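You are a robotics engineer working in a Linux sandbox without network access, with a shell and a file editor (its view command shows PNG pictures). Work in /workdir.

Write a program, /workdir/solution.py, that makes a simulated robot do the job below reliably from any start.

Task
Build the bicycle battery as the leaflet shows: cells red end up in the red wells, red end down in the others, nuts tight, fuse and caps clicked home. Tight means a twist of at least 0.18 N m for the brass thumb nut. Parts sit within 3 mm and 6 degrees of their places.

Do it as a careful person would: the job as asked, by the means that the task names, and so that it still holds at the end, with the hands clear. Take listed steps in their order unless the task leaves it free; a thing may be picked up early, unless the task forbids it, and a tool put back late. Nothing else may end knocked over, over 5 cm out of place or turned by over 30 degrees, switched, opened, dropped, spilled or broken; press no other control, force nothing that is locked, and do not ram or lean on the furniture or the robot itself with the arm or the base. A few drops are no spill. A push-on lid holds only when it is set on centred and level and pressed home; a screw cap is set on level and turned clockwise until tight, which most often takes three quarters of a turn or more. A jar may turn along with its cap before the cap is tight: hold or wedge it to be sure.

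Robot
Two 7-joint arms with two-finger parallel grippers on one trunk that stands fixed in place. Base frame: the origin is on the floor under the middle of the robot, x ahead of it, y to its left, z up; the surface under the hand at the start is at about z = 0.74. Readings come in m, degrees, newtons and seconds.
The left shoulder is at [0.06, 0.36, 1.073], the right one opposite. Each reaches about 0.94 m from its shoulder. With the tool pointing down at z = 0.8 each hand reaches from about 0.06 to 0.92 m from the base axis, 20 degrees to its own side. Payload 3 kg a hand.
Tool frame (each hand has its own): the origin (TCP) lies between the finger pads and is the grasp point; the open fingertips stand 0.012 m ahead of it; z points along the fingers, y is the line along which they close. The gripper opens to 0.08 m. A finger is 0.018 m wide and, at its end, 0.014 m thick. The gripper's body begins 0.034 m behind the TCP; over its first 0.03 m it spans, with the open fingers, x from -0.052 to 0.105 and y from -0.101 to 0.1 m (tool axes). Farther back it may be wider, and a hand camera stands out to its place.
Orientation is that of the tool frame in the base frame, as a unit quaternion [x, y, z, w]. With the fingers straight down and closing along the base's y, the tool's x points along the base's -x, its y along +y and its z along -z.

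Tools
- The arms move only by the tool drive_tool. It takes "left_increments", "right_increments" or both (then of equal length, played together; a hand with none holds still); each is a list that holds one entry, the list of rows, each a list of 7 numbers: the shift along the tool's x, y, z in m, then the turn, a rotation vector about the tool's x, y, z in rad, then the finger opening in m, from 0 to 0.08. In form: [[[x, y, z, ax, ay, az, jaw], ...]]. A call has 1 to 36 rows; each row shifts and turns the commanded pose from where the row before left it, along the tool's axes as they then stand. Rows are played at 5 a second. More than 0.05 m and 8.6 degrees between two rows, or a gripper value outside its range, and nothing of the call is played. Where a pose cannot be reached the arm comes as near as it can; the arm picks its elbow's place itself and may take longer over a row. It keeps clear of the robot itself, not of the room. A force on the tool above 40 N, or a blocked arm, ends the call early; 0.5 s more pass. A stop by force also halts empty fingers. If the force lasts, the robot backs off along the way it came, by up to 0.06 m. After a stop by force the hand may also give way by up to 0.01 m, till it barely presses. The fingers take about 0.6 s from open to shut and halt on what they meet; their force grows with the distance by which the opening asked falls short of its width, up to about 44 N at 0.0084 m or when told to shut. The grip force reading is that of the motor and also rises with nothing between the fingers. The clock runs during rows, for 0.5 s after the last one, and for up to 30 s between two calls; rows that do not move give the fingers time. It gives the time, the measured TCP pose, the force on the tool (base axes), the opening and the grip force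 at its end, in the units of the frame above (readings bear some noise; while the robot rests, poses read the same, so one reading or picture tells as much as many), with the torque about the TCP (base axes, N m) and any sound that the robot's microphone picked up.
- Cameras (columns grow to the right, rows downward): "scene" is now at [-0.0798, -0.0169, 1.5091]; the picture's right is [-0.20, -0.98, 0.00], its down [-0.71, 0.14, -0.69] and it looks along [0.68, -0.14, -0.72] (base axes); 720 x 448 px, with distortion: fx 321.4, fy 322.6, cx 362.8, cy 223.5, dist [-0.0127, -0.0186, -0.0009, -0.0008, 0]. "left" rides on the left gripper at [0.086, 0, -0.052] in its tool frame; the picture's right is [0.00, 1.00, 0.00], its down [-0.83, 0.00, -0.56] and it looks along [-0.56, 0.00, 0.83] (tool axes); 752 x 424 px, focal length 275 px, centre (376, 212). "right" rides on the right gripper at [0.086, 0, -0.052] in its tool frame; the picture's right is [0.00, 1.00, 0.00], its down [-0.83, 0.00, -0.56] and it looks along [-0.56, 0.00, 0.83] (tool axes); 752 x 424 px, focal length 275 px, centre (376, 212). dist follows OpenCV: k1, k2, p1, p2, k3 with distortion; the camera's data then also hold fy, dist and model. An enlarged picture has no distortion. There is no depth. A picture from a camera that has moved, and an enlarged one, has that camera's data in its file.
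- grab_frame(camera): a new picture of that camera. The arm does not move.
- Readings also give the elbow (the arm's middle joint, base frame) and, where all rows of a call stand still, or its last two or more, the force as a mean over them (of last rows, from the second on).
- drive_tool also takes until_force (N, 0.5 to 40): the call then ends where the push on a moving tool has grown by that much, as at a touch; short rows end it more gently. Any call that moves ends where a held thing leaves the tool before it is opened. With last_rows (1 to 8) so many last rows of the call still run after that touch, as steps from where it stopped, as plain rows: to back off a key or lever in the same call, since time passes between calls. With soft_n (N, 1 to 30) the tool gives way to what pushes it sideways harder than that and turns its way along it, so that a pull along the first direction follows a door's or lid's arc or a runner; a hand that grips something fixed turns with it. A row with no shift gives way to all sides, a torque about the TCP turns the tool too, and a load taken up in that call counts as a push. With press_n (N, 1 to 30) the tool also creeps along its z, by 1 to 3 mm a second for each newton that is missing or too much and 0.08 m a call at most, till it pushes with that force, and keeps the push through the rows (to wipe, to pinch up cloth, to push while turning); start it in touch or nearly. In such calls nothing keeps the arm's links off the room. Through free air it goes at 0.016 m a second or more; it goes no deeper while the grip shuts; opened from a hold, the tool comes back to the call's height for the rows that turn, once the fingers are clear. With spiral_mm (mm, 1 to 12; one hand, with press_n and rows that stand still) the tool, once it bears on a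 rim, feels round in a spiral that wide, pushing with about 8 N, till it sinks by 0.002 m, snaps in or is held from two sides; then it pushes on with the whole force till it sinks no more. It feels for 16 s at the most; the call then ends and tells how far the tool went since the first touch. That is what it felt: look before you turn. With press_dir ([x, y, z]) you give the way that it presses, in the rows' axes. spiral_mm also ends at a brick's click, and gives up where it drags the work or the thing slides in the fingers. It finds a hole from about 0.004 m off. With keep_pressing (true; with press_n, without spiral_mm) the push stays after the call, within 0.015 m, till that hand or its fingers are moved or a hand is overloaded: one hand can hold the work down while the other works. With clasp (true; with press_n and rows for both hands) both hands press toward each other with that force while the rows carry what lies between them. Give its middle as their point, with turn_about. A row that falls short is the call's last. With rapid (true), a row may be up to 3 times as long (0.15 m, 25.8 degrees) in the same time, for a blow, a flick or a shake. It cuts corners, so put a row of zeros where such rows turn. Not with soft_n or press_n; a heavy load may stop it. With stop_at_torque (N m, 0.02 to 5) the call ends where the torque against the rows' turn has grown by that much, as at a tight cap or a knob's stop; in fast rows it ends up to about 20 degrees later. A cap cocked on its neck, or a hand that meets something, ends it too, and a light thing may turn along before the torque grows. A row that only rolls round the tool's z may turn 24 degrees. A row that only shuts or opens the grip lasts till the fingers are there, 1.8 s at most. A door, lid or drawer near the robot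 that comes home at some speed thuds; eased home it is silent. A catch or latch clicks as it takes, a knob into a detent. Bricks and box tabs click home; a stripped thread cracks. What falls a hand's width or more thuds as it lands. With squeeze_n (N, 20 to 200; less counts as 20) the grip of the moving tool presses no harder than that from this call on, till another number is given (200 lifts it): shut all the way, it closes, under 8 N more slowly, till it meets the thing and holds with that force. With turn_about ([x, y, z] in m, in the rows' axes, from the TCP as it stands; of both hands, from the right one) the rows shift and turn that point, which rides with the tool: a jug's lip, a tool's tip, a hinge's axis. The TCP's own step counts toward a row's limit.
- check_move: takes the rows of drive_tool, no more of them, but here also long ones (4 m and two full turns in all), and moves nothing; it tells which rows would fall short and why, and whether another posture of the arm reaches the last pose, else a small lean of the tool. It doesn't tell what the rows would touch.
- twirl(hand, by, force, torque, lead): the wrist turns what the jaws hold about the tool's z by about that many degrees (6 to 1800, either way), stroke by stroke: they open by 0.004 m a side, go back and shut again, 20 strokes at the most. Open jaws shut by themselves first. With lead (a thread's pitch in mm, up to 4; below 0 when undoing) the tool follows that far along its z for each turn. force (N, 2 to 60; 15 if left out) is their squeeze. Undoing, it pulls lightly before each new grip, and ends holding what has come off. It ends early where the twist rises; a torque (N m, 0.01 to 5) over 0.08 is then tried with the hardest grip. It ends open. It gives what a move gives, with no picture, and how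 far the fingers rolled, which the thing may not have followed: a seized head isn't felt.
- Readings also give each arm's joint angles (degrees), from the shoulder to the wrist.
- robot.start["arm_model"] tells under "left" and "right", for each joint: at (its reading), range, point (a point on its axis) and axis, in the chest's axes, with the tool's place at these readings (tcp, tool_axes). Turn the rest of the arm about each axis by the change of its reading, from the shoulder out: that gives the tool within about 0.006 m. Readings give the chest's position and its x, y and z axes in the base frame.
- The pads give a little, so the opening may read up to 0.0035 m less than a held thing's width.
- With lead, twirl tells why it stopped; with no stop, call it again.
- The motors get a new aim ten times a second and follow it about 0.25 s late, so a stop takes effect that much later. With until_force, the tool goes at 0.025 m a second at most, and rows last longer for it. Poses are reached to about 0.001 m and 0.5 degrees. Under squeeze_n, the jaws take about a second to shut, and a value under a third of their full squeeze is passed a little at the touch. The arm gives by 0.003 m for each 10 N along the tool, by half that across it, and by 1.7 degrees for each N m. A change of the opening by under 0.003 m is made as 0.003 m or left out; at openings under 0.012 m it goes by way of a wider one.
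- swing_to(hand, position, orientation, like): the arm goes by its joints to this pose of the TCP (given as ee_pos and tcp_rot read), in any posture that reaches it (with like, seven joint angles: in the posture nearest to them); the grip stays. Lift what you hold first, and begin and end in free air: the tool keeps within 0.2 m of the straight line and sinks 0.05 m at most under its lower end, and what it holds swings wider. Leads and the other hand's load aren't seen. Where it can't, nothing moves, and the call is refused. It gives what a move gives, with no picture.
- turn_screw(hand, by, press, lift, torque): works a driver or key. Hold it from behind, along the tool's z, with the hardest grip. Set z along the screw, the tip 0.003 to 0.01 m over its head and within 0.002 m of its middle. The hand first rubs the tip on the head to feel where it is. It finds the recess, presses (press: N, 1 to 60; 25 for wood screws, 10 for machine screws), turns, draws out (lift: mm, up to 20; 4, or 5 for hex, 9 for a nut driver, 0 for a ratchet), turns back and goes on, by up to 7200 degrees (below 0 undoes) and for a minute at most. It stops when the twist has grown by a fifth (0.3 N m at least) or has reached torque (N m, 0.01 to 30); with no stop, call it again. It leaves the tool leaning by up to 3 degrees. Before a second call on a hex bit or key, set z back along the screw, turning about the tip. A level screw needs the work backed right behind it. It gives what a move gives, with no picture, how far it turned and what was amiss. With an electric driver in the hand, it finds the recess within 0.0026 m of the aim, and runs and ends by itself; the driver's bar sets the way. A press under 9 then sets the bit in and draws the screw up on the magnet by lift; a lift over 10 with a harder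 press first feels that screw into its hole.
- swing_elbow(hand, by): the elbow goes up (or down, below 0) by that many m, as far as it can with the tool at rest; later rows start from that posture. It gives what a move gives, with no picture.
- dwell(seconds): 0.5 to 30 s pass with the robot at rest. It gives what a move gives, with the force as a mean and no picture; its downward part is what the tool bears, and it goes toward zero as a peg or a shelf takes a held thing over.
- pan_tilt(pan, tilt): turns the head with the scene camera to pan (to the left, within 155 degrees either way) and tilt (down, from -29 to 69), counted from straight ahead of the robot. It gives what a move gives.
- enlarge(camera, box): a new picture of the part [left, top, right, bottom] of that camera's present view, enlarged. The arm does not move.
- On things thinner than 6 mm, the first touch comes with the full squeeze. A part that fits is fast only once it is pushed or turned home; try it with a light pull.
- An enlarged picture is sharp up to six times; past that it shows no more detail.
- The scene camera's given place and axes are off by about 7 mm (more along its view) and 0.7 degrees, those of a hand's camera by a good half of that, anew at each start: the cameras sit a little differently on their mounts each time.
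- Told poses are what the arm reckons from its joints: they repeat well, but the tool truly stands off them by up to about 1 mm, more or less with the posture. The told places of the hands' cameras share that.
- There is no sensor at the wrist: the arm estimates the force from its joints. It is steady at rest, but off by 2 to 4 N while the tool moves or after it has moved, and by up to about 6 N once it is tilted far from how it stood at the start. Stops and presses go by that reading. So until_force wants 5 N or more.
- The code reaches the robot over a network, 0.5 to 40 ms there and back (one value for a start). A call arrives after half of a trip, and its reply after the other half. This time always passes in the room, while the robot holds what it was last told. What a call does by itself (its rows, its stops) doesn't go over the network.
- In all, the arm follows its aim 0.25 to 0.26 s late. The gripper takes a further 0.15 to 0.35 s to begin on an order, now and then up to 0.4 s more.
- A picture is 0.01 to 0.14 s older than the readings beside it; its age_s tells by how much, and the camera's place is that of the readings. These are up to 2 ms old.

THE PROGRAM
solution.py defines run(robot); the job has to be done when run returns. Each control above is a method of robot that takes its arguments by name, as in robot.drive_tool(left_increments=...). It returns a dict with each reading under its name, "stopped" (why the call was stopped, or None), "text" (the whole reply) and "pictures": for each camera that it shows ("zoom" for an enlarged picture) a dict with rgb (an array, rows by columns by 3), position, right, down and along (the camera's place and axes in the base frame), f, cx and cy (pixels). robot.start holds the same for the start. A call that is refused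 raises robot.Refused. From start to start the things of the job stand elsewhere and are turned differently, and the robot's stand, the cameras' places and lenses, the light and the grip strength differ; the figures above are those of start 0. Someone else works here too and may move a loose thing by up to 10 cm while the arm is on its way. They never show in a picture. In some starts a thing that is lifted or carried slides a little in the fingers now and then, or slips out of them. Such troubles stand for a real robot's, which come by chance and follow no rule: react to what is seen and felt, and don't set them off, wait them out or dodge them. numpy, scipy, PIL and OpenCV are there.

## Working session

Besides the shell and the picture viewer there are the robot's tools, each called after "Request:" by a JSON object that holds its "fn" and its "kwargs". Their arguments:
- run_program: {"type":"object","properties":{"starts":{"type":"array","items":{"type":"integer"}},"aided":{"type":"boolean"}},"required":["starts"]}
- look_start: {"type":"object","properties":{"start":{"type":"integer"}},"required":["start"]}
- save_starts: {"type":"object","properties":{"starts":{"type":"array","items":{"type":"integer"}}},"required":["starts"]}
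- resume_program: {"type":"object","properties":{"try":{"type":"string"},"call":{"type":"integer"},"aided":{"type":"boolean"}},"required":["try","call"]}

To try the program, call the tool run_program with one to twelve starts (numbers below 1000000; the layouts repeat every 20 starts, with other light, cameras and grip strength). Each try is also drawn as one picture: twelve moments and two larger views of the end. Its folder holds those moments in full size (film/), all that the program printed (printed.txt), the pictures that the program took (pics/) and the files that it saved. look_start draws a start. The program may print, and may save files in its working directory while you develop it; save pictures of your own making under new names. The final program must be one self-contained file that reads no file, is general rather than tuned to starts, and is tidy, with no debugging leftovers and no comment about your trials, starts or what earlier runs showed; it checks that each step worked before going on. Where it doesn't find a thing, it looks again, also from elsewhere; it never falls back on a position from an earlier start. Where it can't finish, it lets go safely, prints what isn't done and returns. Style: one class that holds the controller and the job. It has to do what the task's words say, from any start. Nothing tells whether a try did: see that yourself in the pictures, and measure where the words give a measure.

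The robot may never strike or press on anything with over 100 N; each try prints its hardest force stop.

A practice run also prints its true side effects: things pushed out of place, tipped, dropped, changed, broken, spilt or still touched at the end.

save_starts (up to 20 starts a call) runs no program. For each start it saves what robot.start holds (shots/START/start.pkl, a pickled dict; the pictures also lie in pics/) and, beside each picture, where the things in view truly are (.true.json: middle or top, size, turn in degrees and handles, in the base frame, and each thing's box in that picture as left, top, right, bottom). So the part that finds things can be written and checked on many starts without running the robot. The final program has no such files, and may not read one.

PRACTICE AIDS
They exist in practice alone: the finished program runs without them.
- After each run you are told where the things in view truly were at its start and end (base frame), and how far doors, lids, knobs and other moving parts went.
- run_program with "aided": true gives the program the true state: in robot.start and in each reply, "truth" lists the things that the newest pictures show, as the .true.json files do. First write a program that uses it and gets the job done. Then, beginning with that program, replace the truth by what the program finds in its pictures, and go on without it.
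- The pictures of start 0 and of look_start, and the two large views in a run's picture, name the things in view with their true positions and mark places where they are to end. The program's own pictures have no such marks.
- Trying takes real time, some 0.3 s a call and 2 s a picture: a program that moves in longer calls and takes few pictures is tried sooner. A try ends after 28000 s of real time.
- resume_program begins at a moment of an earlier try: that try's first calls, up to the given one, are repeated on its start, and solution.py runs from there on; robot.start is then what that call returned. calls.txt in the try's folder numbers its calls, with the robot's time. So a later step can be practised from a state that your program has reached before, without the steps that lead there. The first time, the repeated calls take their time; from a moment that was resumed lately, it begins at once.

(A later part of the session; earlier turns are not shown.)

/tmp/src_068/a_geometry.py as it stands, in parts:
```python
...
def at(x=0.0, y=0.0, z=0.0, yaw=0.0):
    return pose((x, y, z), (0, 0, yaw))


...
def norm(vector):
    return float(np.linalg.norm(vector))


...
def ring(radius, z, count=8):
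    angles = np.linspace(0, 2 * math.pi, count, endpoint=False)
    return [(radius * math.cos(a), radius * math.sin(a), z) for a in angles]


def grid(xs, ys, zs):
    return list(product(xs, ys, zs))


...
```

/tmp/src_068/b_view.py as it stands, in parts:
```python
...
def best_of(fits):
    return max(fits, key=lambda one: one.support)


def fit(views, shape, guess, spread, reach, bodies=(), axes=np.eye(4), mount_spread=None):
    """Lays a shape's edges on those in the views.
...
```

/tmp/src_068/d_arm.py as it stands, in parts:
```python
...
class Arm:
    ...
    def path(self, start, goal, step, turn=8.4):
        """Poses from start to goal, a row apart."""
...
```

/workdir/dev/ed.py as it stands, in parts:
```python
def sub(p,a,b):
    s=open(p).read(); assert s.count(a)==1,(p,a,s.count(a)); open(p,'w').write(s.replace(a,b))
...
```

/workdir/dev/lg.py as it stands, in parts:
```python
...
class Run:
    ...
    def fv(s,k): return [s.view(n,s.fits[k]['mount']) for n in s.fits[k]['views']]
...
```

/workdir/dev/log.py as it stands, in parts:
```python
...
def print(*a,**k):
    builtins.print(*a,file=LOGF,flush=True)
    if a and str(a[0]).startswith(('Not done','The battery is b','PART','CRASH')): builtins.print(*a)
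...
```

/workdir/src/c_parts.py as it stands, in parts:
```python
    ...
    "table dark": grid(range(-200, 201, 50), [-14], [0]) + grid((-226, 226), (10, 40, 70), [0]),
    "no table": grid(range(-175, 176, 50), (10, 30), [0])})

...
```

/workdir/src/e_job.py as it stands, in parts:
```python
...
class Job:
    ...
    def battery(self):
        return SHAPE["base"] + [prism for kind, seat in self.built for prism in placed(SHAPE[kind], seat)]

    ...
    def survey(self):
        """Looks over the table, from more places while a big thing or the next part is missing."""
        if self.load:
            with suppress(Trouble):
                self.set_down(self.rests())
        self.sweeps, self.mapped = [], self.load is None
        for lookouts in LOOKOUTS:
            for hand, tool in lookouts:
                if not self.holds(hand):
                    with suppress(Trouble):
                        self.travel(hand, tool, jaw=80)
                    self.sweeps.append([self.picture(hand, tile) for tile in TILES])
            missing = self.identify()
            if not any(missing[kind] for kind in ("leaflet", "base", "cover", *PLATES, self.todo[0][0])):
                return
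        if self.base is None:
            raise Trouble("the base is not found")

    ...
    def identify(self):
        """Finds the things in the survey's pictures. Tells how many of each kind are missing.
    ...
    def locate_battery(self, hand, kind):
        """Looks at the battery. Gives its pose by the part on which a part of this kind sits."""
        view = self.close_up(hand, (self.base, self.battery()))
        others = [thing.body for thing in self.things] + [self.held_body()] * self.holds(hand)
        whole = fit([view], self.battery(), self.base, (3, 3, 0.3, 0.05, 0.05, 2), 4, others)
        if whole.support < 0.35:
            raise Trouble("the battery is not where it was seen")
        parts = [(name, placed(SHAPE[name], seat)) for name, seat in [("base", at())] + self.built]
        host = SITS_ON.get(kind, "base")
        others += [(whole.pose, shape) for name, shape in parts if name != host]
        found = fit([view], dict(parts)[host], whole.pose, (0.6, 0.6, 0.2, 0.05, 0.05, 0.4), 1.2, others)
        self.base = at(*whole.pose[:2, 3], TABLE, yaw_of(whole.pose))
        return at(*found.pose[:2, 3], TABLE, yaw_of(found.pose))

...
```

View /workdir/v/a.png

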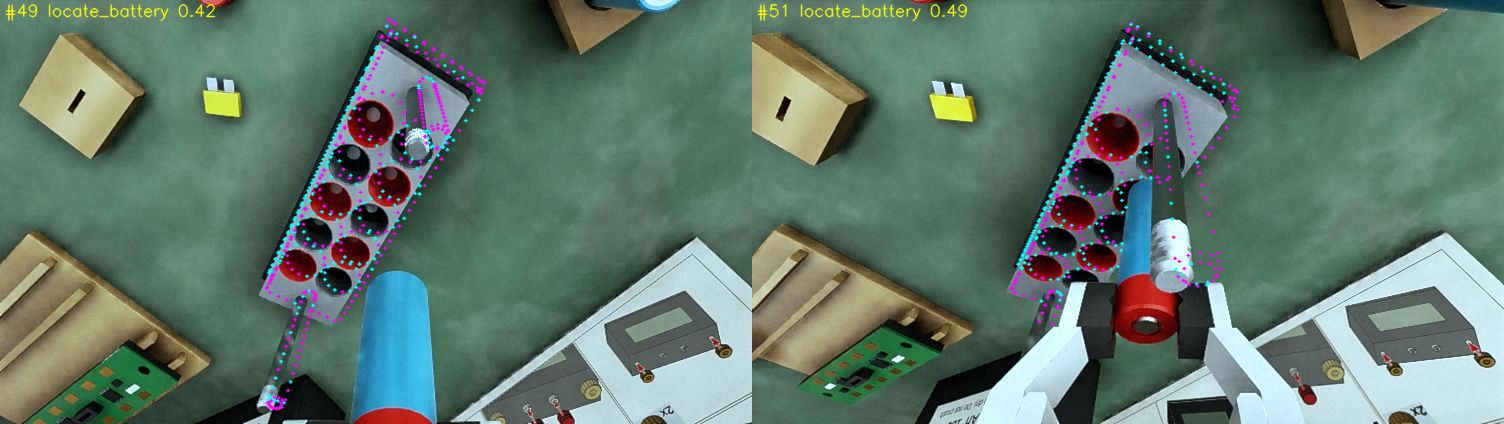

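```bash
cd /workdir; cp dev/oj.py /tmp/t.py; cat >> /tmp/t.py <<'E'
import os
from multiprocessing import Pool
def one(d):
    R=Run(os.path.basename(d)); out=[]; last=None
    for k,f in enumerate(R.fits):
        if f['tag']!='locate_battery': continue
        first=f['views'][-1]!=last; last=f['views'][-1]
        if first and f['support']<.65:
            v=R.fv(k); a=_f(v,f,(0,0,0)); b=best_of(_f(v,f,s) for s in ring(7,0,6))
            nxt=[g for g in R.fits[k+2:] if g['tag']=='locate_battery' and g['support']>.7][:1]
            e=lambda p: round(float(norm((p-nxt[0]['pose'])[:2,3])),1) if nxt else None
            out.append((d[-12:],k,round(a.support,2),round(b.support,2),round(float(norm((a.pose-b.pose)[:2,3])),1),e(a.pose),e(b.pose)))
    return out
def _f(v,f,s): return fit(v,f['shape'],at(*s)@f['guess'],f['spread'],f['reach'],f['bodies'])
ds=[d for d in sorted(glob.glob('/workdir/runs/0[56]*_start*')) if os.path.exists(d+'/log.pkl')]
with Pool(2) as P: rows=sum(P.map(one,ds),[])
print(len(rows))
for r in rows:
    if r[3]>r[2]+.07 and r[3]>.35: print(r)
E
time python3 /tmp/t.py
```

```text
260
('053_start156', 367, 0.41, 0.65, 2.7, 1.6, 2.6)
('053_start162', 67, 0.6, 0.95, 3.5, 3.5, 0.2)
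('060_start172', 287, 0.55, 0.65, 2.9, 6.7, 6.0)
('060_start172', 337, 0.23, 0.9, 3.8, 3.8, 0.1)
('060_start177', 537, 0.6, 0.71, 0.5, 0.6, 0.6)
('060_start179', 48, 0.51, 0.94, 6.2, 6.1, 0.3)
('060_start180', 610, 0.51, 0.66, 4.3, 2.3, 3.7)
('062_start164', 173, 0.55, 0.78, 0.6, 1.4, 1.3)
('063_start160', 240, 0.46, 0.54, 4.7, 1.4, 4.7)
('063_start160', 244, 0.42, 0.54, 4.9, 2.0, 5.2)
('64_start1002', 1328, 0.42, 0.75, 1.7, 89.9, 88.5)
('64_start1002', 1353, 0.39, 0.47, 5.5, 148.1, 153.4)
('64_start1007', 250, 0.5, 0.85, 5.0, 4.3, 0.9)
('64_start1007', 518, 0.51, 0.72, 3.1, 7.8, 4.8)
('64_start1007', 534, 0.52, 0.69, 4.2, 4.1, 0.4)
('64_start1007', 550, 0.28, 0.39, 4.8, 15.9, 15.8)
('64_start1009', 69, 0.62, 0.91, 4.5, 4.2, 0.6)
('64_start1009', 179, 0.42, 0.83, 6.3, 6.5, 0.7)
('64_start1009', 183, 0.36, 0.84, 6.0, 5.5, 1.5)
('64_start1009', 193, 0.23, 0.82, 5.0, 4.8, 1.9)
('64_start1009', 194, 0.44, 0.8, 3.7, 4.3, 0.7)
('64_start1015', 460, 0.61, 0.72, 0.8, 55.1, 54.4)
('068_start197', 435, 0.43, 0.71, 2.6, 3.3, 1.6)
('068_start197', 439, 0.39, 0.61, 3.0, 2.8, 1.4)
('068_start197', 443, 0.39, 0.67, 3.6, 2.2, 1.6)
('068_start202', 49, 0.44, 0.93, 7.4, 7.7, 0.7)
('068_start202', 51, 0.5, 0.91, 4.9, 5.0, 0.5)
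real	2m10.519s
user	4m2.950s
sys	0m1.790s
```

```bash
cd /workdir; cat > /tmp/e.py <<'E'
exec(open('/workdir/dev/ed.py').read())
sub(J,'''        whole = fit([view], self.battery(), self.base, (3, 3, 0.3, 0.05, 0.05, 2), 4, others)
''','''        fits = (fit([view], self.battery(), at(*shift) @ self.base, (3, 3, 0.3, 0.05, 0.05, 2), 4, others)
                for shift in [(0, 0, 0)] + ring(7, 0, 6))
        whole = next(fits)
        if whole.support < 0.65:
            whole = best_of([whole, *(one for one in fits if one.support > whole.support + 0.2)])
''')
sub(J,'''        self.identify()
        self.calibrated = True
''','''        self.identify()
        self.base, self.calibrated = found.pose, True
''')
sub(P,'''    "no table": grid(range(-175, 176, 50), (10, 30), [0])})''','''    "no table": grid(range(-175, 176, 50), (10, 30), [0])}, 1.3)''')
E
python3 /tmp/e.py; grep -h -o "^      lea[0-9]*" runs/0[56]*/log.txt | tr -d ' lea' | sort -n | uniq -c | head -12 | tr '\n' ' '; echo; grep -l "missing {.*leaflet" runs/0[456]*/log.txt; sed -n 1,169p src/a_geometry.py
```

```text
      1 42       1 43       2 44       3 45       7 46      16 47       6 48       1 49      12 50      12 51      15 52      11 53 
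runs/042_start131/log.txt
runs/052_start151/log.txt
runs/052_start158/log.txt
runs/060_start178/log.txt
runs/068_start200/log.txt
"""Builds the bicycle battery as the leaflet shows it.

Lengths are in mm and angles in degrees. A pose is a 4 x 4 matrix. A part's frame lies in the
middle of its underside, with z up and x along its length.
"""
import math
from collections import Counter, namedtuple
from contextlib import suppress
from itertools import islice, product

import cv2
import numpy as np
from scipy.linalg import block_diag
from scipy.spatial.distance import cdist
from scipy.spatial.transform import Rotation

# ---------------------------------------------------------------------------------------- poses


def pose(shift=(0, 0, 0), turn=(0, 0, 0)):
    """The pose with this shift and this rotation vector."""
    result = np.eye(4)
    result[:3, :3] = cv2.Rodrigues(np.radians(np.array(turn, float)))[0]
    result[:3, 3] = shift
    return result


def at(x=0.0, y=0.0, z=0.0, yaw=0.0):
    return pose((x, y, z), (0, 0, yaw))


def downward(yaw=0.0, lean=0.0):
    """The tool pointing down; a positive lean raises the camera's side."""
    return at(yaw=yaw) @ pose(turn=(0, 180 + lean, 0))


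def inv(frame):
    return np.linalg.inv(frame)


def carry(frame, points):
    return np.asarray(points, float) @ frame[:3, :3].T + frame[:3, 3]


def twist(frame):
    """Shift and rotation vector of a pose, as six numbers."""
    return np.r_[frame[:3, 3], Rotation.from_matrix(frame[:3, :3]).as_rotvec(degrees=True)]


def yaw_of(frame):
    return math.degrees(math.atan2(-frame[0, 1], frame[1, 1]))


def tilt_of(frame):
    return math.degrees(math.acos(np.clip(frame[2, 2], -1, 1)))


def slant_of(tool):
    """How far a tool leans from pointing straight down."""
    return 180 - tilt_of(tool)


def raised(frame, by):
    return at(z=by) @ frame


def wrap(angle, period=360.0):
    return (angle + period / 2) % period - period / 2


def norm(vector):
    return float(np.linalg.norm(vector))


# --------------------------------------------------------------------------------------- shapes

Prism = namedtuple("Prism", "round x y half_x half_y low high")


def box(length, width, low, high, x=0.0, y=0.0):
    """An upright block; with no height, a rectangle drawn on a face."""
    return Prism(False, x, y, length / 2, width / 2, low, high)


def rod(radius, low, high, x=0.0, y=0.0):
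    """An upright cylinder; with no height, a circle drawn on a face."""
    return Prism(True, x, y, radius, radius, low, high)


def ring(radius, z, count=8):
    angles = np.linspace(0, 2 * math.pi, count, endpoint=False)
    return [(radius * math.cos(a), radius * math.sin(a), z) for a in angles]


def grid(xs, ys, zs):
    return list(product(xs, ys, zs))


def border(x, y, z):
    """Points along the sides of a rectangle with these half sizes."""
    return grid(np.linspace(-x, x, 7)[1:-1], (-y, y), [z]) + grid((-x, x), np.linspace(-y, y, 5)[1:-1], [z])


def placed(shape, frame):
    """A shape that stands upright and unturned at this place."""
    x, y, z = frame[:3, 3]
    return [p._replace(x=p.x + x, y=p.y + y, low=p.low + z, high=p.high + z) for p in shape]


def outline(shape, eye, gap):
    """Points on the edges of a shape, about a gap apart, each with the edge's direction."""
    edges = []

    def line(a, b):
        a, b = np.array(a, float), np.array(b, float)
        count = max(2, round(norm(b - a) / gap))
        share = (np.arange(count)[:, None] + 0.5) / count
        edges.append(np.c_[a + share * (b - a), np.tile((b - a) / norm(b - a), (count, 1))])

    for p in shape:
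        if p.round:
            angle = np.linspace(0, 2 * math.pi, max(12, round(7 * p.half_x / gap)), endpoint=False)
            cos, sin, zero = np.cos(angle), np.sin(angle), 0 * angle
            for z in {p.low, p.high}:
                edges.append(np.c_[p.x + p.half_x * cos, p.y + p.half_x * sin, z + zero, -sin, cos, zero])
            away = math.hypot(eye[0] - p.x, eye[1] - p.y)
            facing = math.atan2(eye[1] - p.y, eye[0] - p.x)
            sides = [facing + s * math.acos(p.half_x / away) for s in (-1, 1) if away > p.half_x]
            corners = [(p.x + p.half_x * math.cos(a), p.y + p.half_x * math.sin(a)) for a in sides]
        else:
            corners = [(p.x + a * p.half_x, p.y + b * p.half_y) for a, b in ((1, 1), (-1, 1), (-1, -1), (1, -1))]
            for z in {p.low, p.high}:
                for i in range(4):
                    line((*corners[i - 1], z), (*corners[i], z))
        if p.high > p.low:
            for corner in corners:
                line((*corner, p.low), (*corner, p.high))
    edges = np.vstack(edges)
    return edges[:, :3], edges[:, 3:]


def corners(frame, shape):
    """The corners of the blocks that enclose a shape's prisms."""
    return carry(frame, [(p.x + a * p.half_x, p.y + b * p.half_y, z)
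                         for p in shape for a in (-1, 1) for b in (-1, 1) for z in (p.low, p.high)])


def cut(frame, shape, starts, ends, skin=0.0):
    """For straight lines, the share of the way at which each last leaves a shape; 0 if it misses."""
    starts = carry(inv(frame), starts)
    ray = carry(inv(frame), ends) - starts + 1e-9
    result = np.zeros(len(starts))
    for p in shape:
        if p.high - p.low <= 2 * skin:
            continue
        start = starts - (p.x, p.y, (p.low + p.high) / 2)
        half = np.array([p.half_x, p.half_y, (p.high - p.low) / 2]) - skin
        a, b = (-half - start) / ray, (half - start) / ray
        enter, leave = np.maximum(np.minimum(a, b).max(1), 0), np.minimum(np.maximum(a, b).min(1), 1)
        if p.round:
            square = (ray[:, :2] ** 2).sum(1)
            middle = -(start[:, :2] * ray[:, :2]).sum(1) / square
            reach = middle ** 2 - ((start[:, :2] ** 2).sum(1) - half[0] ** 2) / square
            reach = np.sqrt(np.maximum(reach, 0))
            enter, leave = np.maximum(enter, middle - reach), np.minimum(leave, middle + reach)
        result = np.maximum(result, np.where(enter < leave, leave, 0))
    return result
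```

```bash
cd /workdir && ./mk && awk 'length>120' solution.py | head; grep -nE ' +$' solution.py | head; wc -l solution.py; python3 -c "import solution; print('ok')"; diff -r /tmp/src_068 src | head -150
```

```text
1865 solution.py
ok
diff -r /tmp/src_068/c_parts.py src/c_parts.py
195c195
<     "no table": grid(range(-175, 176, 50), (10, 30), [0])})
---
>     "no table": grid(range(-175, 176, 50), (10, 30), [0])}, 1.3)
diff -r /tmp/src_068/c_survey.py src/c_survey.py
101,102c101,103
<         hue, saturation = view.colours(carry(frame, grid(range(-6, 7, 3), [0], (12, 15, 17))))
<         votes, least = hue + 20 * saturation > 50, 0.5
---
>         tint = (1, 10) @ view.colours(carry(frame, grid(range(-6, 7, 3), [0], (12, 15, 17))))
>         around = (1, 10) @ view.colours(carry(frame, grid((-6, 0, 6), (-9, 9), [7])))
>         votes, least = (tint > min(42, np.median([42, *around + 8]))) & (tint < 80), 0.5
diff -r /tmp/src_068/e_job.py src/e_job.py
345c345
<         self.calibrated = True
---
>         self.base, self.calibrated = found.pose, True
351c351,355
<         whole = fit([view], self.battery(), self.base, (3, 3, 0.3, 0.05, 0.05, 2), 4, others)
---
>         fits = (fit([view], self.battery(), at(*shift) @ self.base, (3, 3, 0.3, 0.05, 0.05, 2), 4, others)
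>                 for shift in [(0, 0, 0)] + ring(7, 0, 6))
>         whole = next(fits)
>         if whole.support < 0.65:
>             whole = best_of([whole, *(one for one in fits if one.support > whole.support + 0.2)])
838c842,843
<         return best.pose if best.support > 0.55 and has_its_colour(kind, best.pose, view) else None
---
>         seen = best.support > (0.55 if kind in ("fuse", "nut") else 0.72) and has_its_colour(kind, best.pose, view)
>         return best.pose if seen else None
```

Request:
{"fn": "run_program", "kwargs": {"starts": [186,189,191,193,195,196,198,199,203,208,214,220]}}

```text
start 186: the program ran to its end; ended at 1018 s after 637 calls; force stops 0; side effects: none; picture: runs/069_start186/film.png
truly, at the start (base frame, m): battery base middle [0.662, -0.037, 0.801], turned -14.0 degrees; lithium cell middle [0.694, 0.206, 0.78], turned -59.0 degrees; lithium cell middle [0.624, 0.325, 0.78], turned -59.0 degrees; lithium cell middle [0.714, 0.271, 0.78], turned -59.0 degrees; lithium cell middle [0.647, 0.285, 0.78], turned -59.0 degrees; lithium cell middle [0.737, 0.232, 0.78], turned -59.0 degrees; lithium cell middle [0.667, 0.35, 0.78], turned -59.0 degrees; lithium cell middle [0.671, 0.245, 0.78], turned -59.0 degrees; lithium cell middle [0.761, 0.192, 0.78], turned -59.0 degrees; lithium cell middle [0.69, 0.311, 0.78], turned -59.0 degrees; lithium cell middle [0.718, 0.166, 0.78], turned -59.0 degrees; cell holder middle [0.428, -0.134, 0.746], turned -90.0 degrees; contact board middle [0.487, -0.329, 0.762], turned 180.0 degrees; battery cover middle [0.842, -0.257, 0.797], turned -176.0 degrees; spacer tube middle [0.437, 0.406, 0.758], turned -101.0 degrees; spacer tube middle [0.524, 0.103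, 0.758], turned 85.0 degrees
truly, at the end (base frame, m): battery base middle [0.662, -0.036, 0.801], turned -15.0 degrees; cell holder middle [0.662, -0.036, 0.812], turned -15.0 degrees; contact board middle [0.663, -0.036, 0.826], turned 165.0 degrees; battery cover middle [0.662, -0.035, 0.805], turned 165.0 degrees; blade fuse middle [0.663, -0.036, 0.838], turned -15.0 degrees; brass thumb nut middle [0.734, -0.055, 0.861], turned -2.0 degrees; brass thumb nut middle [0.591, -0.016, 0.861], turned 180.0 degrees; socket cap middle [0.642, -0.03, 0.862], turned 116.0 degrees; socket cap middle [0.682, -0.041, 0.862], turned 41.0 degrees
The battery is built.

start 189: the program ran to its end; ended at 1271 s after 751 calls; force stops 0; side effects: none; picture: runs/069_start189/film.png
truly, at the start (base frame, m): battery base middle [0.634, -0.063, 0.801], turned 87.0 degrees; lithium cell middle [0.522, 0.281, 0.78], turned -100.0 degrees; lithium cell middle [0.546, 0.417, 0.78], turned -100.0 degrees; lithium cell middle [0.579, 0.318, 0.78], turned -100.0 degrees; lithium cell middle [0.538, 0.372, 0.78], turned -100.0 degrees; lithium cell middle [0.571, 0.273, 0.78], turned -100.0 degrees; lithium cell middle [0.595, 0.409, 0.78], turned -100.0 degrees; lithium cell middle [0.53, 0.327, 0.78], turned -100.0 degrees; lithium cell middle [0.563, 0.227, 0.78], turned -100.0 degrees; lithium cell middle [0.587, 0.363, 0.78], turned -100.0 degrees; lithium cell middle [0.514, 0.236, 0.78], turned -100.0 degrees; cell holder middle [0.42, 0.023, 0.758], turned 89.0 degrees; contact board middle [0.549, -0.319, 0.758], turned 84.0 degrees; battery cover middle [0.738, -0.253, 0.797], turned -8.0 degrees; spacer tube middle [0.54, 0.028, 0.758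], turned -81.0 degrees; spacer tube middle [0.538, 0.113, 0.758], turned -135.0 degrees
truly, at the end (base frame, m): battery base middle [0.632, -0.057, 0.801], turned 86.0 degrees; cell holder middle [0.632, -0.056, 0.812], turned 86.0 degrees; contact board middle [0.631, -0.056, 0.826], turned 86.0 degrees; battery cover middle [0.632, -0.056, 0.805], turned 86.0 degrees; blade fuse middle [0.631, -0.056, 0.838], turned 86.0 degrees; brass thumb nut middle [0.626, -0.13, 0.861], turned 66.0 degrees; brass thumb nut middle [0.637, 0.017, 0.861], turned 7.0 degrees; socket cap middle [0.63, -0.077, 0.862], turned 109.0 degrees; socket cap middle [0.633, -0.035, 0.862], turned -125.0 degrees
blue cell: it slipped out of the fingers
blue cell: it slipped out of the fingers
holder: it is not where it was seen
The battery is built.

start 191: the program ran to its end; ended at 1295 s after 773 calls; force stops 0; side effects: none; picture: runs/069_start191/film.png
truly, at the start (base frame, m): battery base middle [0.734, -0.115, 0.801], turned 96.0 degrees; lithium cell middle [0.646, 0.196, 0.78], turned -81.0 degrees; lithium cell middle [0.624, 0.332, 0.78], turned -81.0 degrees; lithium cell middle [0.688, 0.25, 0.78], turned -81.0 degrees; lithium cell middle [0.631, 0.287, 0.78], turned -81.0 degrees; lithium cell middle [0.695, 0.204, 0.78], turned -81.0 degrees; lithium cell middle [0.673, 0.34, 0.78], turned -81.0 degrees; lithium cell middle [0.639, 0.242, 0.78], turned -81.0 degrees; lithium cell middle [0.703, 0.159, 0.78], turned -81.0 degrees; lithium cell middle [0.681, 0.295, 0.78], turned -81.0 degrees; lithium cell middle [0.653, 0.151, 0.78], turned -81.0 degrees; cell holder middle [0.485, -0.338, 0.759], turned -131.0 degrees; contact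 board middle [0.537, -0.19, 0.758], turned 180.0 degrees; battery cover middle [0.794, -0.365, 0.797], turned 36.0 degrees; spacer tube middle [0.697, 0.094, 0.758], turned 15.0 degrees; spacer tube middle [0.491, 0.272, 0.758], turned 139.0 degrees
truly, at the end (base frame, m): battery base middle [0.736, -0.12, 0.801], turned 94.0 degrees; lithium cell middle [0.727, -0.17, 0.783], turned -105.0 degrees; lithium cell middle [0.724, -0.121, 0.783], turned -104.0 degrees; cell holder middle [0.736, -0.12, 0.812], turned -86.0 degrees; contact board middle [0.736, -0.12, 0.826], turned -86.0 degrees; battery cover middle [0.735, -0.12, 0.805], turned 94.0 degrees; spacer tube middle [0.731, -0.046, 0.788], turned 70.0 degrees; blade fuse middle [0.736, -0.12, 0.837], turned -86.0 degrees; brass thumb nut middle [0.741, -0.193, 0.861], turned -115.0 degrees; brass thumb nut middle [0.73, -0.046, 0.861], turned -47.0 degrees; socket cap middle [0.734, -0.099, 0.862], turned -70.0 degrees; socket cap middle [0.737, -0.141, 0.862], turned -164.0 degrees
red cell: it didn't go in
blue cell: it slipped out of the fingers
The battery is built.

start 193: the program ran to its end; ended at 1131 s after 736 calls; force stops 0; side effects: none; picture: runs/069_start193/film.png
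truly, at the start (base frame, m): 
truly, at the end (base frame, m): battery base middle [0.605, -0.002, 0.801], turned 22.0 degrees; lithium cell middle [0.624, 0.019, 0.783], turned -49.0 degrees; lithium cell middle [0.554, -0.01, 0.783], turned -24.0 degrees; lithium cell middle [0.647, 0.027, 0.783], turned -53.0 degrees; lithium cell middle [0.578, -0.001, 0.783], turned -10.0 degrees; lithium cell middle [0.601, 0.009, 0.783], turned -81.0 degrees; cell holder middle [0.606, -0.002, 0.812], turned -158.0 degrees; contact board middle [0.606, -0.002, 0.826], turned -158.0 degrees; battery cover middle [0.605, -0.002, 0.805], turned 22.0 degrees; blade fuse middle [0.606, -0.002, 0.837], turned 22.0 degrees; brass thumb nut middle [0.674, 0.025, 0.861], turned 6.0 degrees; brass thumb nut middle [0.536, -0.03, 0.861], turned -79.0 degrees; socket cap middle [0.625, 0.006, 0.862], turned 6.0 degrees; socket cap middle [0.586, -0.01, 0.862], turned 95.0 degrees
cover: it slipped out of the fingers
cover: it is not on its seat
cover: it is not on its seat
cover: it is not on its seat
cover: it is not on its seat
The battery is built.

start 195: the program ran to its end; ended at 966 s after 601 calls; force stops 0; side effects: none; picture: runs/069_start195/film.png
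truly, at the start (base frame, m): 
truly, at the end (base frame, m): battery base middle [0.673, 0.044, 0.801], turned 154.0 degrees; cell holder middle [0.673, 0.044, 0.812], turned 154.0 degrees; contact board middle [0.673, 0.044, 0.826], turned -26.0 degrees; battery cover middle [0.673, 0.044, 0.805], turned 154.0 degrees; blade fuse middle [0.673, 0.044, 0.837], turned -26.0 degrees; brass thumb nut middle [0.74, 0.011, 0.861], turned -102.0 degrees; brass thumb nut middle [0.607, 0.077, 0.861], turned 29.0 degrees; socket cap middle [0.692, 0.035, 0.862], turned -66.0 degrees; socket cap middle [0.655, 0.054, 0.862], turned -58.0 degrees
The battery is built.

start 196: the program ran to its end; ended at 985 s after 614 calls; force stops 0; side effects: none; picture: runs/069_start196/film.png
truly, at the start (base frame, m): battery base middle [0.668, 0.007, 0.801], turned -98.0 degrees; lithium cell middle [0.612, 0.195, 0.78], turned -95.0 degrees; lithium cell middle [0.625, 0.332, 0.78], turned -95.0 degrees; lithium cell middle [0.667, 0.236, 0.78], turned -95.0 degrees; lithium cell middle [0.621, 0.287, 0.78], turned -95.0 degrees; lithium cell middle [0.662, 0.19, 0.78], turned -95.0 degrees; lithium cell middle [0.675, 0.328, 0.78], turned -95.0 degrees; lithium cell middle [0.617, 0.241, 0.78], turned -95.0 degrees; lithium cell middle [0.658, 0.144, 0.78], turned -95.0 degrees; lithium cell middle [0.671, 0.282, 0.78], turned -95.0 degrees; lithium cell middle [0.608, 0.149, 0.78], turned -95.0 degrees; cell holder middle [0.444, -0.377, 0.763], turned 116.0 degrees; contact board middle [0.643, -0.368, 0.752], turned 12.0 degrees; battery cover middle [0.706, -0.216, 0.797], turned 99.0 degrees; spacer tube middle [0.531, 0.018, 0.758],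 turned 161.0 degrees; spacer tube middle [0.493, 0.009, 0.758], turned -147.0 degrees
truly, at the end (base frame, m): battery base middle [0.668, 0.009, 0.801], turned -97.0 degrees; cell holder middle [0.668, 0.009, 0.812], turned -97.0 degrees; contact board middle [0.668, 0.009, 0.826], turned 83.0 degrees; battery cover middle [0.667, 0.009, 0.805], turned 83.0 degrees; blade fuse middle [0.668, 0.009, 0.838], turned 83.0 degrees; brass thumb nut middle [0.677, 0.082, 0.861], turned 17.0 degrees; brass thumb nut middle [0.659, -0.065, 0.861], turned 150.0 degrees; socket cap middle [0.67, 0.03, 0.862], turned -130.0 degrees; socket cap middle [0.665, -0.012, 0.862], turned 148.0 degrees
The battery is built.

start 198: the program ran to its end; ended at 1127 s after 690 calls; force stops 0; side effects: none; picture: runs/069_start198/film.png
truly, at the start (base frame, m): battery base middle [0.698, -0.156, 0.801], turned -160.0 degrees; lithium cell middle [0.714, 0.066, 0.78], turned -82.0 degrees; lithium cell middle [0.695, 0.203, 0.78], turned -82.0 degrees; lithium cell middle [0.757, 0.119, 0.78], turned -82.0 degrees; lithium cell middle [0.701, 0.157, 0.78], turned -82.0 degrees; lithium cell middle [0.764, 0.073, 0.78], turned -82.0 degrees; lithium cell middle [0.744, 0.21, 0.78], turned -82.0 degrees; lithium cell middle [0.708, 0.112, 0.78], turned -82.0 degrees; lithium cell middle [0.77, 0.028, 0.78], turned -82.0 degrees; lithium cell middle [0.751, 0.164, 0.78], turned -82.0 degrees; lithium cell middle [0.721, 0.021, 0.78], turned -82.0 degrees; cell holder middle [0.475, -0.361, 0.759], turned 81.0 degrees; contact board middle [0.59, -0.366, 0.765], turned -82.0 degrees; battery cover middle [0.751, -0.353, 0.797], turned 107.0 degrees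; spacer tube middle [0.54, 0.253, 0.758], turned -162.0 degrees; spacer tube middle [0.581, 0.033, 0.758], turned -29.0 degrees
truly, at the end (base frame, m): battery base middle [0.695, -0.152, 0.801], turned -159.0 degrees; lithium cell middle [0.644, -0.158, 0.783], turned -178.0 degrees; lithium cell middle [0.737, -0.123, 0.783], turned -33.0 degrees; lithium cell middle [0.668, -0.149, 0.783], turned -75.0 degrees; lithium cell middle [0.691, -0.141, 0.783], turned -60.0 degrees; lithium cell middle [0.715, -0.131, 0.783], turned -91.0 degrees; cell holder middle [0.695, -0.152, 0.812], turned 21.0 degrees; contact board middle [0.695, -0.152, 0.826], turned 20.0 degrees; battery cover middle [0.696, -0.151, 0.805], turned -159.0 degrees; blade fuse middle [0.696, -0.152, 0.837], turned -160.0 degrees; brass thumb nut middle [0.626, -0.178, 0.861], turned -55.0 degrees; brass thumb nut middle [0.764, -0.125, 0.861], turned 38.0 degrees; socket cap middle [0.715, -0.144, 0.862], turned 147.0 degrees; socket cap middle [0.676, -0.159, 0.862], turned 173.0 degrees
The battery is built.

start 199: the program ran to its end; ended at 1107 s after 640 calls; force stops 0; side effects: none; picture: runs/069_start199/film.png
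truly, at the start (base frame, m): battery base middle [0.549, -0.014, 0.801], turned 89.0 degrees; lithium cell middle [0.6, 0.188, 0.78], turned -58.0 degrees; lithium cell middle [0.528, 0.305, 0.78], turned -58.0 degrees; lithium cell middle [0.619, 0.253, 0.78], turned -58.0 degrees; lithium cell middle [0.552, 0.266, 0.78], turned -58.0 degrees; lithium cell middle [0.643, 0.214, 0.78], turned -58.0 degrees; lithium cell middle [0.571, 0.332, 0.78], turned -58.0 degrees; lithium cell middle [0.576, 0.227, 0.78], turned -58.0 degrees; lithium cell middle [0.667, 0.175, 0.78], turned -58.0 degrees; lithium cell middle [0.595, 0.293, 0.78], turned -58.0 degrees; lithium cell middle [0.625, 0.149, 0.78], turned -58.0 degrees; cell holder middle [0.349, -0.255, 0.746], turned 87.0 degrees; contact board middle [0.518, -0.299, 0.765], turned -48.0 degrees; battery cover middle [0.712, -0.288, 0.797], turned 157.0 degrees; spacer tube middle [0.508, 0.439, 0.758], turned -94.0 degrees; spacer tube middle [0.56, 0.401, 0.758], turned -80.0 degrees
truly, at the end (base frame, m): battery base middle [0.55, -0.012, 0.801], turned 86.0 degrees; cell holder middle [0.55, -0.011, 0.812], turned 86.0 degrees; contact board middle [0.551, -0.012, 0.826], turned 86.0 degrees; battery cover middle [0.55, -0.011, 0.805], turned -94.0 degrees; blade fuse middle [0.551, -0.012, 0.838], turned -94.0 degrees; brass thumb nut middle [0.545, -0.086, 0.861], turned -36.0 degrees; brass thumb nut middle [0.555, 0.062, 0.861], turned -96.0 degrees; socket cap middle [0.552, 0.01, 0.862], turned -178.0 degrees; socket cap middle [0.549, -0.032, 0.862], turned -32.0 degrees
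The battery is built.

start 203: the program ran to its end; ended at 1035 s after 622 calls; force stops 0; side effects: none; picture: runs/069_start203/film.png
truly, at the start (base frame, m): battery base middle [0.684, 0.066, 0.801], turned -107.0 degrees; lithium cell middle [0.554, 0.273, 0.78], turned -107.0 degrees; lithium cell middle [0.595, 0.405, 0.78], turned -107.0 degrees; lithium cell middle [0.616, 0.302, 0.78], turned -107.0 degrees; lithium cell middle [0.582, 0.361, 0.78], turned -107.0 degrees; lithium cell middle [0.602, 0.259, 0.78], turned -107.0 degrees; lithium cell middle [0.643, 0.39, 0.78], turned -107.0 degrees; lithium cell middle [0.568, 0.317, 0.78], turned -107.0 degrees; lithium cell middle [0.589, 0.215, 0.78], turned -107.0 degrees; lithium cell middle [0.629, 0.346, 0.78], turned -107.0 degrees; lithium cell middle [0.541, 0.229, 0.78], turned -107.0 degrees; cell holder middle [0.494, 0.04, 0.761], turned -18.0 degrees; contact board middle [0.511, -0.2, 0.765], turned -90.0 degrees; battery cover middle [0.663, -0.176, 0.797], turned 101.0 degrees; spacer tube middle [0.414, 0.131, 0.758], turned 0.0 degrees; spacer tube middle [0.494, 0.489, 0.758], turned 111.0 degrees
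truly, at the end (base frame, m): battery base middle [0.679, 0.068, 0.801], turned -109.0 degrees; battery cover middle [0.678, 0.069, 0.805], turned 71.0 degrees; brass thumb nut middle [0.655, -0.002, 0.861], turned 108.0 degrees; brass thumb nut middle [0.702, 0.138, 0.861], turned -96.0 degrees; socket cap middle [0.685, 0.089, 0.862], turned 170.0 degrees; socket cap middle [0.672, 0.049, 0.862], turned 40.0 degrees
The battery is built.

start 208: the program ran to its end; ended at 1225 s after 772 calls; force stops 0; side effects: none; picture: runs/069_start208/film.png
truly, at the start (base frame, m): battery base middle [0.739, 0.034, 0.801], turned -84.0 degrees; lithium cell middle [0.633, 0.21, 0.78], turned -82.0 degrees; lithium cell middle [0.614, 0.347, 0.78], turned -82.0 degrees; lithium cell middle [0.677, 0.263, 0.78], turned -82.0 degrees; lithium cell middle [0.621, 0.301, 0.78], turned -82.0 degrees; lithium cell middle [0.683, 0.217, 0.78], turned -82.0 degrees; lithium cell middle [0.664, 0.354, 0.78], turned -82.0 degrees; lithium cell middle [0.627, 0.256, 0.78], turned -82.0 degrees; lithium cell middle [0.689, 0.172, 0.78], turned -82.0 degrees; lithium cell middle [0.67, 0.308, 0.78], turned -82.0 degrees; lithium cell middle [0.64, 0.165, 0.78], turned -82.0 degrees; cell holder middle [0.529, -0.25, 0.763], turned -90.0 degrees; contact board middle [0.591, 0.003, 0.758], turned -148.0 degrees; battery cover middle [0.84, -0.32, 0.797], turned -4.0 degrees; spacer tube middle [0.613, 0.454, 0.758], turned 97.0 degrees; spacer tube middle [0.445, -0.029, 0.758], turned 87.0 degrees
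truly, at the end (base frame, m): battery base middle [0.74, 0.034, 0.801], turned -87.0 degrees; battery cover middle [0.74, 0.033, 0.805], turned 93.0 degrees; brass thumb nut middle [0.736, 0.107, 0.861], turned -121.0 degrees; brass thumb nut middle [0.744, -0.04, 0.861], turned -65.0 degrees; socket cap middle [0.741, 0.012, 0.862], turned -172.0 degrees; socket cap middle [0.739, 0.054, 0.862], turned -46.0 degrees
nut: it doesn't get tight
The battery is built.

start 214: the program ran to its end; ended at 1068 s after 655 calls; force stops 0; side effects: none; picture: runs/069_start214/film.png
truly, at the start (base frame, m): battery base middle [0.436, -0.086, 0.801], turned 178.0 degrees; lithium cell middle [0.544, 0.107, 0.78], turned -120.0 degrees; lithium cell middle [0.612, 0.227, 0.78], turned -120.0 degrees; lithium cell middle [0.61, 0.122, 0.78], turned -120.0 degrees; lithium cell middle [0.589, 0.187, 0.78], turned -120.0 degrees; lithium cell middle [0.587, 0.082, 0.78], turned -120.0 degrees; lithium cell middle [0.656, 0.202, 0.78], turned -120.0 degrees; lithium cell middle [0.567, 0.147, 0.78], turned -120.0 degrees; lithium cell middle [0.564, 0.042, 0.78], turned -120.0 degrees; lithium cell middle [0.633, 0.162, 0.78], turned -120.0 degrees; lithium cell middle [0.521, 0.067, 0.78], turned -120.0 degrees; cell holder middle [0.343, -0.358, 0.759], turned -99.0 degrees; contact board middle [0.511, -0.35, 0.765], turned -90.0 degrees; battery cover middle [0.647, -0.419, 0.797], turned -60.0 degrees; spacer tube middle [0.663, -0.038, 0.758], turned -64.0 degrees; spacer tube middle [0.346, 0.033, 0.758], turned -126.0 degrees
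truly, at the end (base frame, m): battery base middle [0.435, -0.093, 0.801], turned 174.0 degrees; battery cover middle [0.435, -0.092, 0.805], turned -6.0 degrees; brass thumb nut middle [0.508, -0.101, 0.861], turned -41.0 degrees; brass thumb nut middle [0.361, -0.085, 0.861], turned 144.0 degrees; socket cap middle [0.456, -0.095, 0.862], turned 161.0 degrees; socket cap middle [0.414, -0.09, 0.862], turned 169.0 degrees
holder: it didn't go in
The battery is built.

start 220: the program ran to its end; ended at 1137 s after 677 calls; force stops 0; side effects: none; picture: runs/069_start220/film.png
truly, at the start (base frame, m): battery base middle [0.638, -0.197, 0.801], turned -105.0 degrees; lithium cell middle [0.685, 0.04, 0.78], turned -105.0 degrees; lithium cell middle [0.721, 0.173, 0.78], turned -105.0 degrees; lithium cell middle [0.746, 0.071, 0.78], turned -105.0 degrees; lithium cell middle [0.709, 0.129, 0.78], turned -105.0 degrees; lithium cell middle [0.734, 0.027, 0.78], turned -105.0 degrees; lithium cell middle [0.769, 0.16, 0.78], turned -105.0 degrees; lithium cell middle [0.697, 0.084, 0.78], turned -105.0 degrees; lithium cell middle [0.722, -0.017, 0.78], turned -105.0 degrees; lithium cell middle [0.757, 0.116, 0.78], turned -105.0 degrees; lithium cell middle [0.673, -0.004, 0.78], turned -105.0 degrees; cell holder middle [0.473, -0.425, 0.759], turned -13.0 degrees; contact board middle [0.593, -0.453, 0.765], turned -104.0 degrees; battery cover middle [0.766, -0.216, 0.797], turned 70.0 degrees; spacer tube middle [0.599, 0.143, 0.758], turned -121.0 degrees; spacer tube middle [0.449, -0.153, 0.758], turned -1.0 degrees
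truly, at the end (base frame, m): battery base middle [0.636, -0.195, 0.801], turned -103.0 degrees; battery cover middle [0.636, -0.194, 0.805], turned 77.0 degrees; brass thumb nut middle [0.619, -0.267, 0.861], turned -37.0 degrees; brass thumb nut middle [0.653, -0.123, 0.861], turned -14.0 degrees; socket cap middle [0.631, -0.215, 0.862], turned 31.0 degrees; socket cap middle [0.641, -0.174, 0.862], turned 54.0 degrees
cap: it is not where it was seen
The battery is built.
```

```bash
cd /workdir && cp solution.py /tmp/solution_069.py && rm -rf /tmp/src_069 && cp -r src /tmp/src_069 && ls runs/069_start193 runs/069_start193/film && cat /tmp/m.py; cat runs/069_start193/printed.txt
```

```text
runs/069_start193:
calls.txt
film
film.png
pics
printed.txt
solution.py

runs/069_start193/film:
00_0s.png
01_66s.png
02_108s.png
03_157s.png
04_200s.png
05_279s.png
06_349s.png
07_481s.png
08_606s.png
09_843s.png
10_988s.png
11_1131s.png
import cv2,glob,numpy as np,sys
ims=[]
for r in sys.argv[1:]:
    f=sorted(glob.glob(f'/workdir/runs/{r}/film/*')); print(r,len(f),f[-3:])
    im=cv2.imread(f[-2]); ims.append(cv2.resize(im,(800,int(800*im.shape[0]/im.shape[1]))))
while len(ims)%2: ims.append(ims[-1]*0)
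cv2.imwrite('/workdir/v/a.png',np.vstack([np.hstack(ims[i:i+2]) for i in range(0,len(ims),2)]))
cover: it slipped out of the fingers
cover: it is not on its seat
cover: it is not on its seat
cover: it is not on its seat
cover: it is not on its seat
The battery is built.
```

View /workdir/runs/069_start193/film.png

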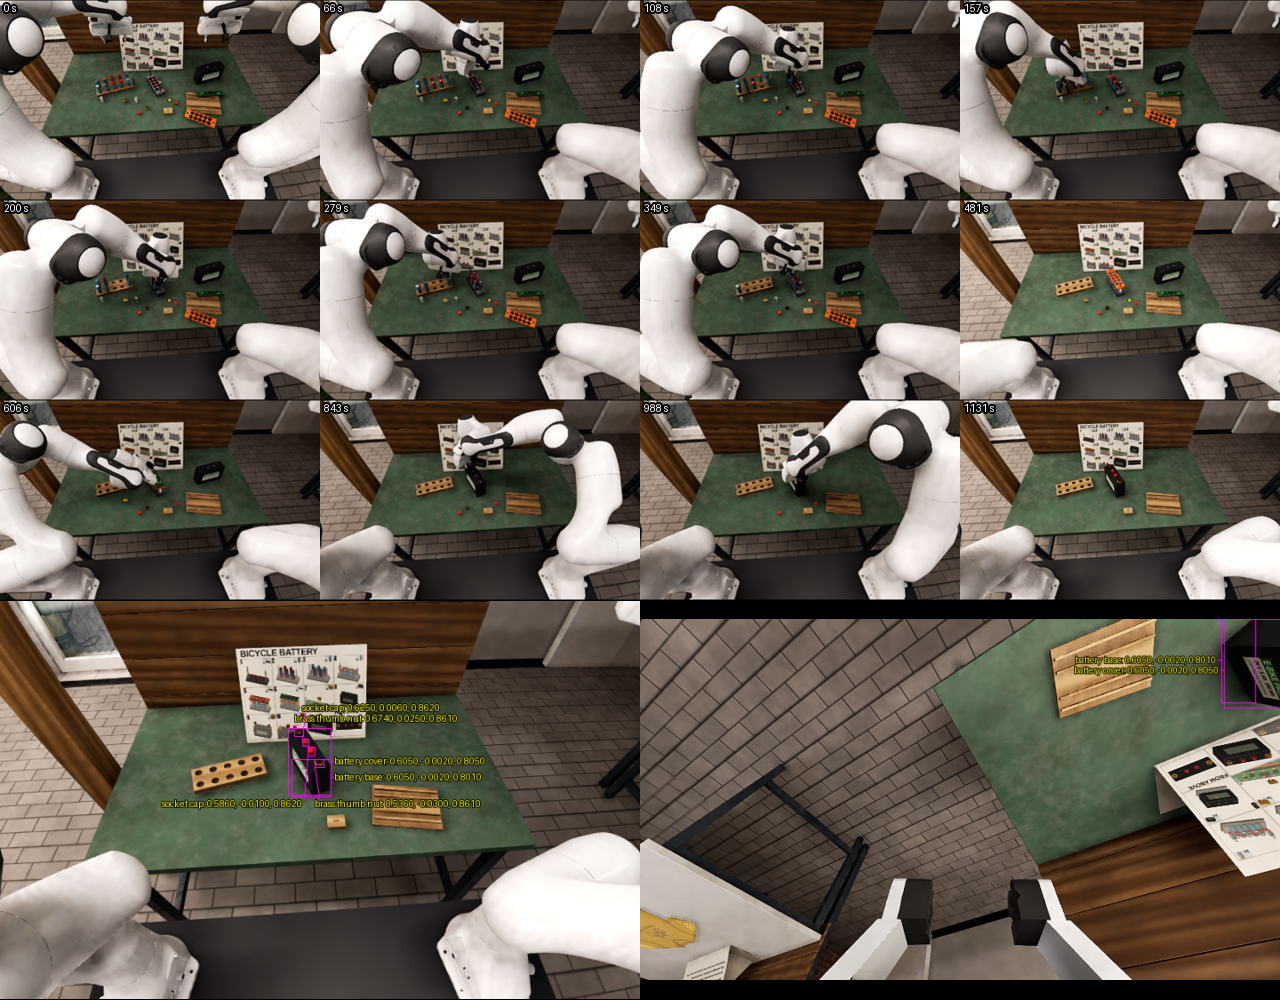

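```bash
cd /workdir && cat > /tmp/m2.py <<'E'
import cv2,glob,numpy as np,sys
ims=[]
for r in sorted(glob.glob(f'/workdir/runs/{sys.argv[1]}_*')):
    f=sorted(glob.glob(f'{r}/film/*'))
    im=cv2.imread(f[-1]); h,w=im.shape[:2]
    im=im[int(h*.15):int(h*.8),int(w*.12):int(w*.88)]
    im=cv2.resize(im,(600,int(600*im.shape[0]/im.shape[1])))
    cv2.putText(im,r[-3:],(5,20),0,0.7,(0,255,255),2); ims.append(im)
while len(ims)%3: ims.append(ims[-1]*0)
cv2.imwrite('/workdir/v/a.png',np.vstack([np.hstack(ims[i:i+3]) for i in range(0,len(ims),3)]))
E
python3 /tmp/m2.py 069; grep -n "" runs/069_start193/calls.txt | sed -n '1,3p'; ls runs/069_start193/pics | wc -l
```

```text
1:1 0.0 s grab_frame
2:2 0.1 s grab_frame
3:3 2.8 s drive_tool
598
```

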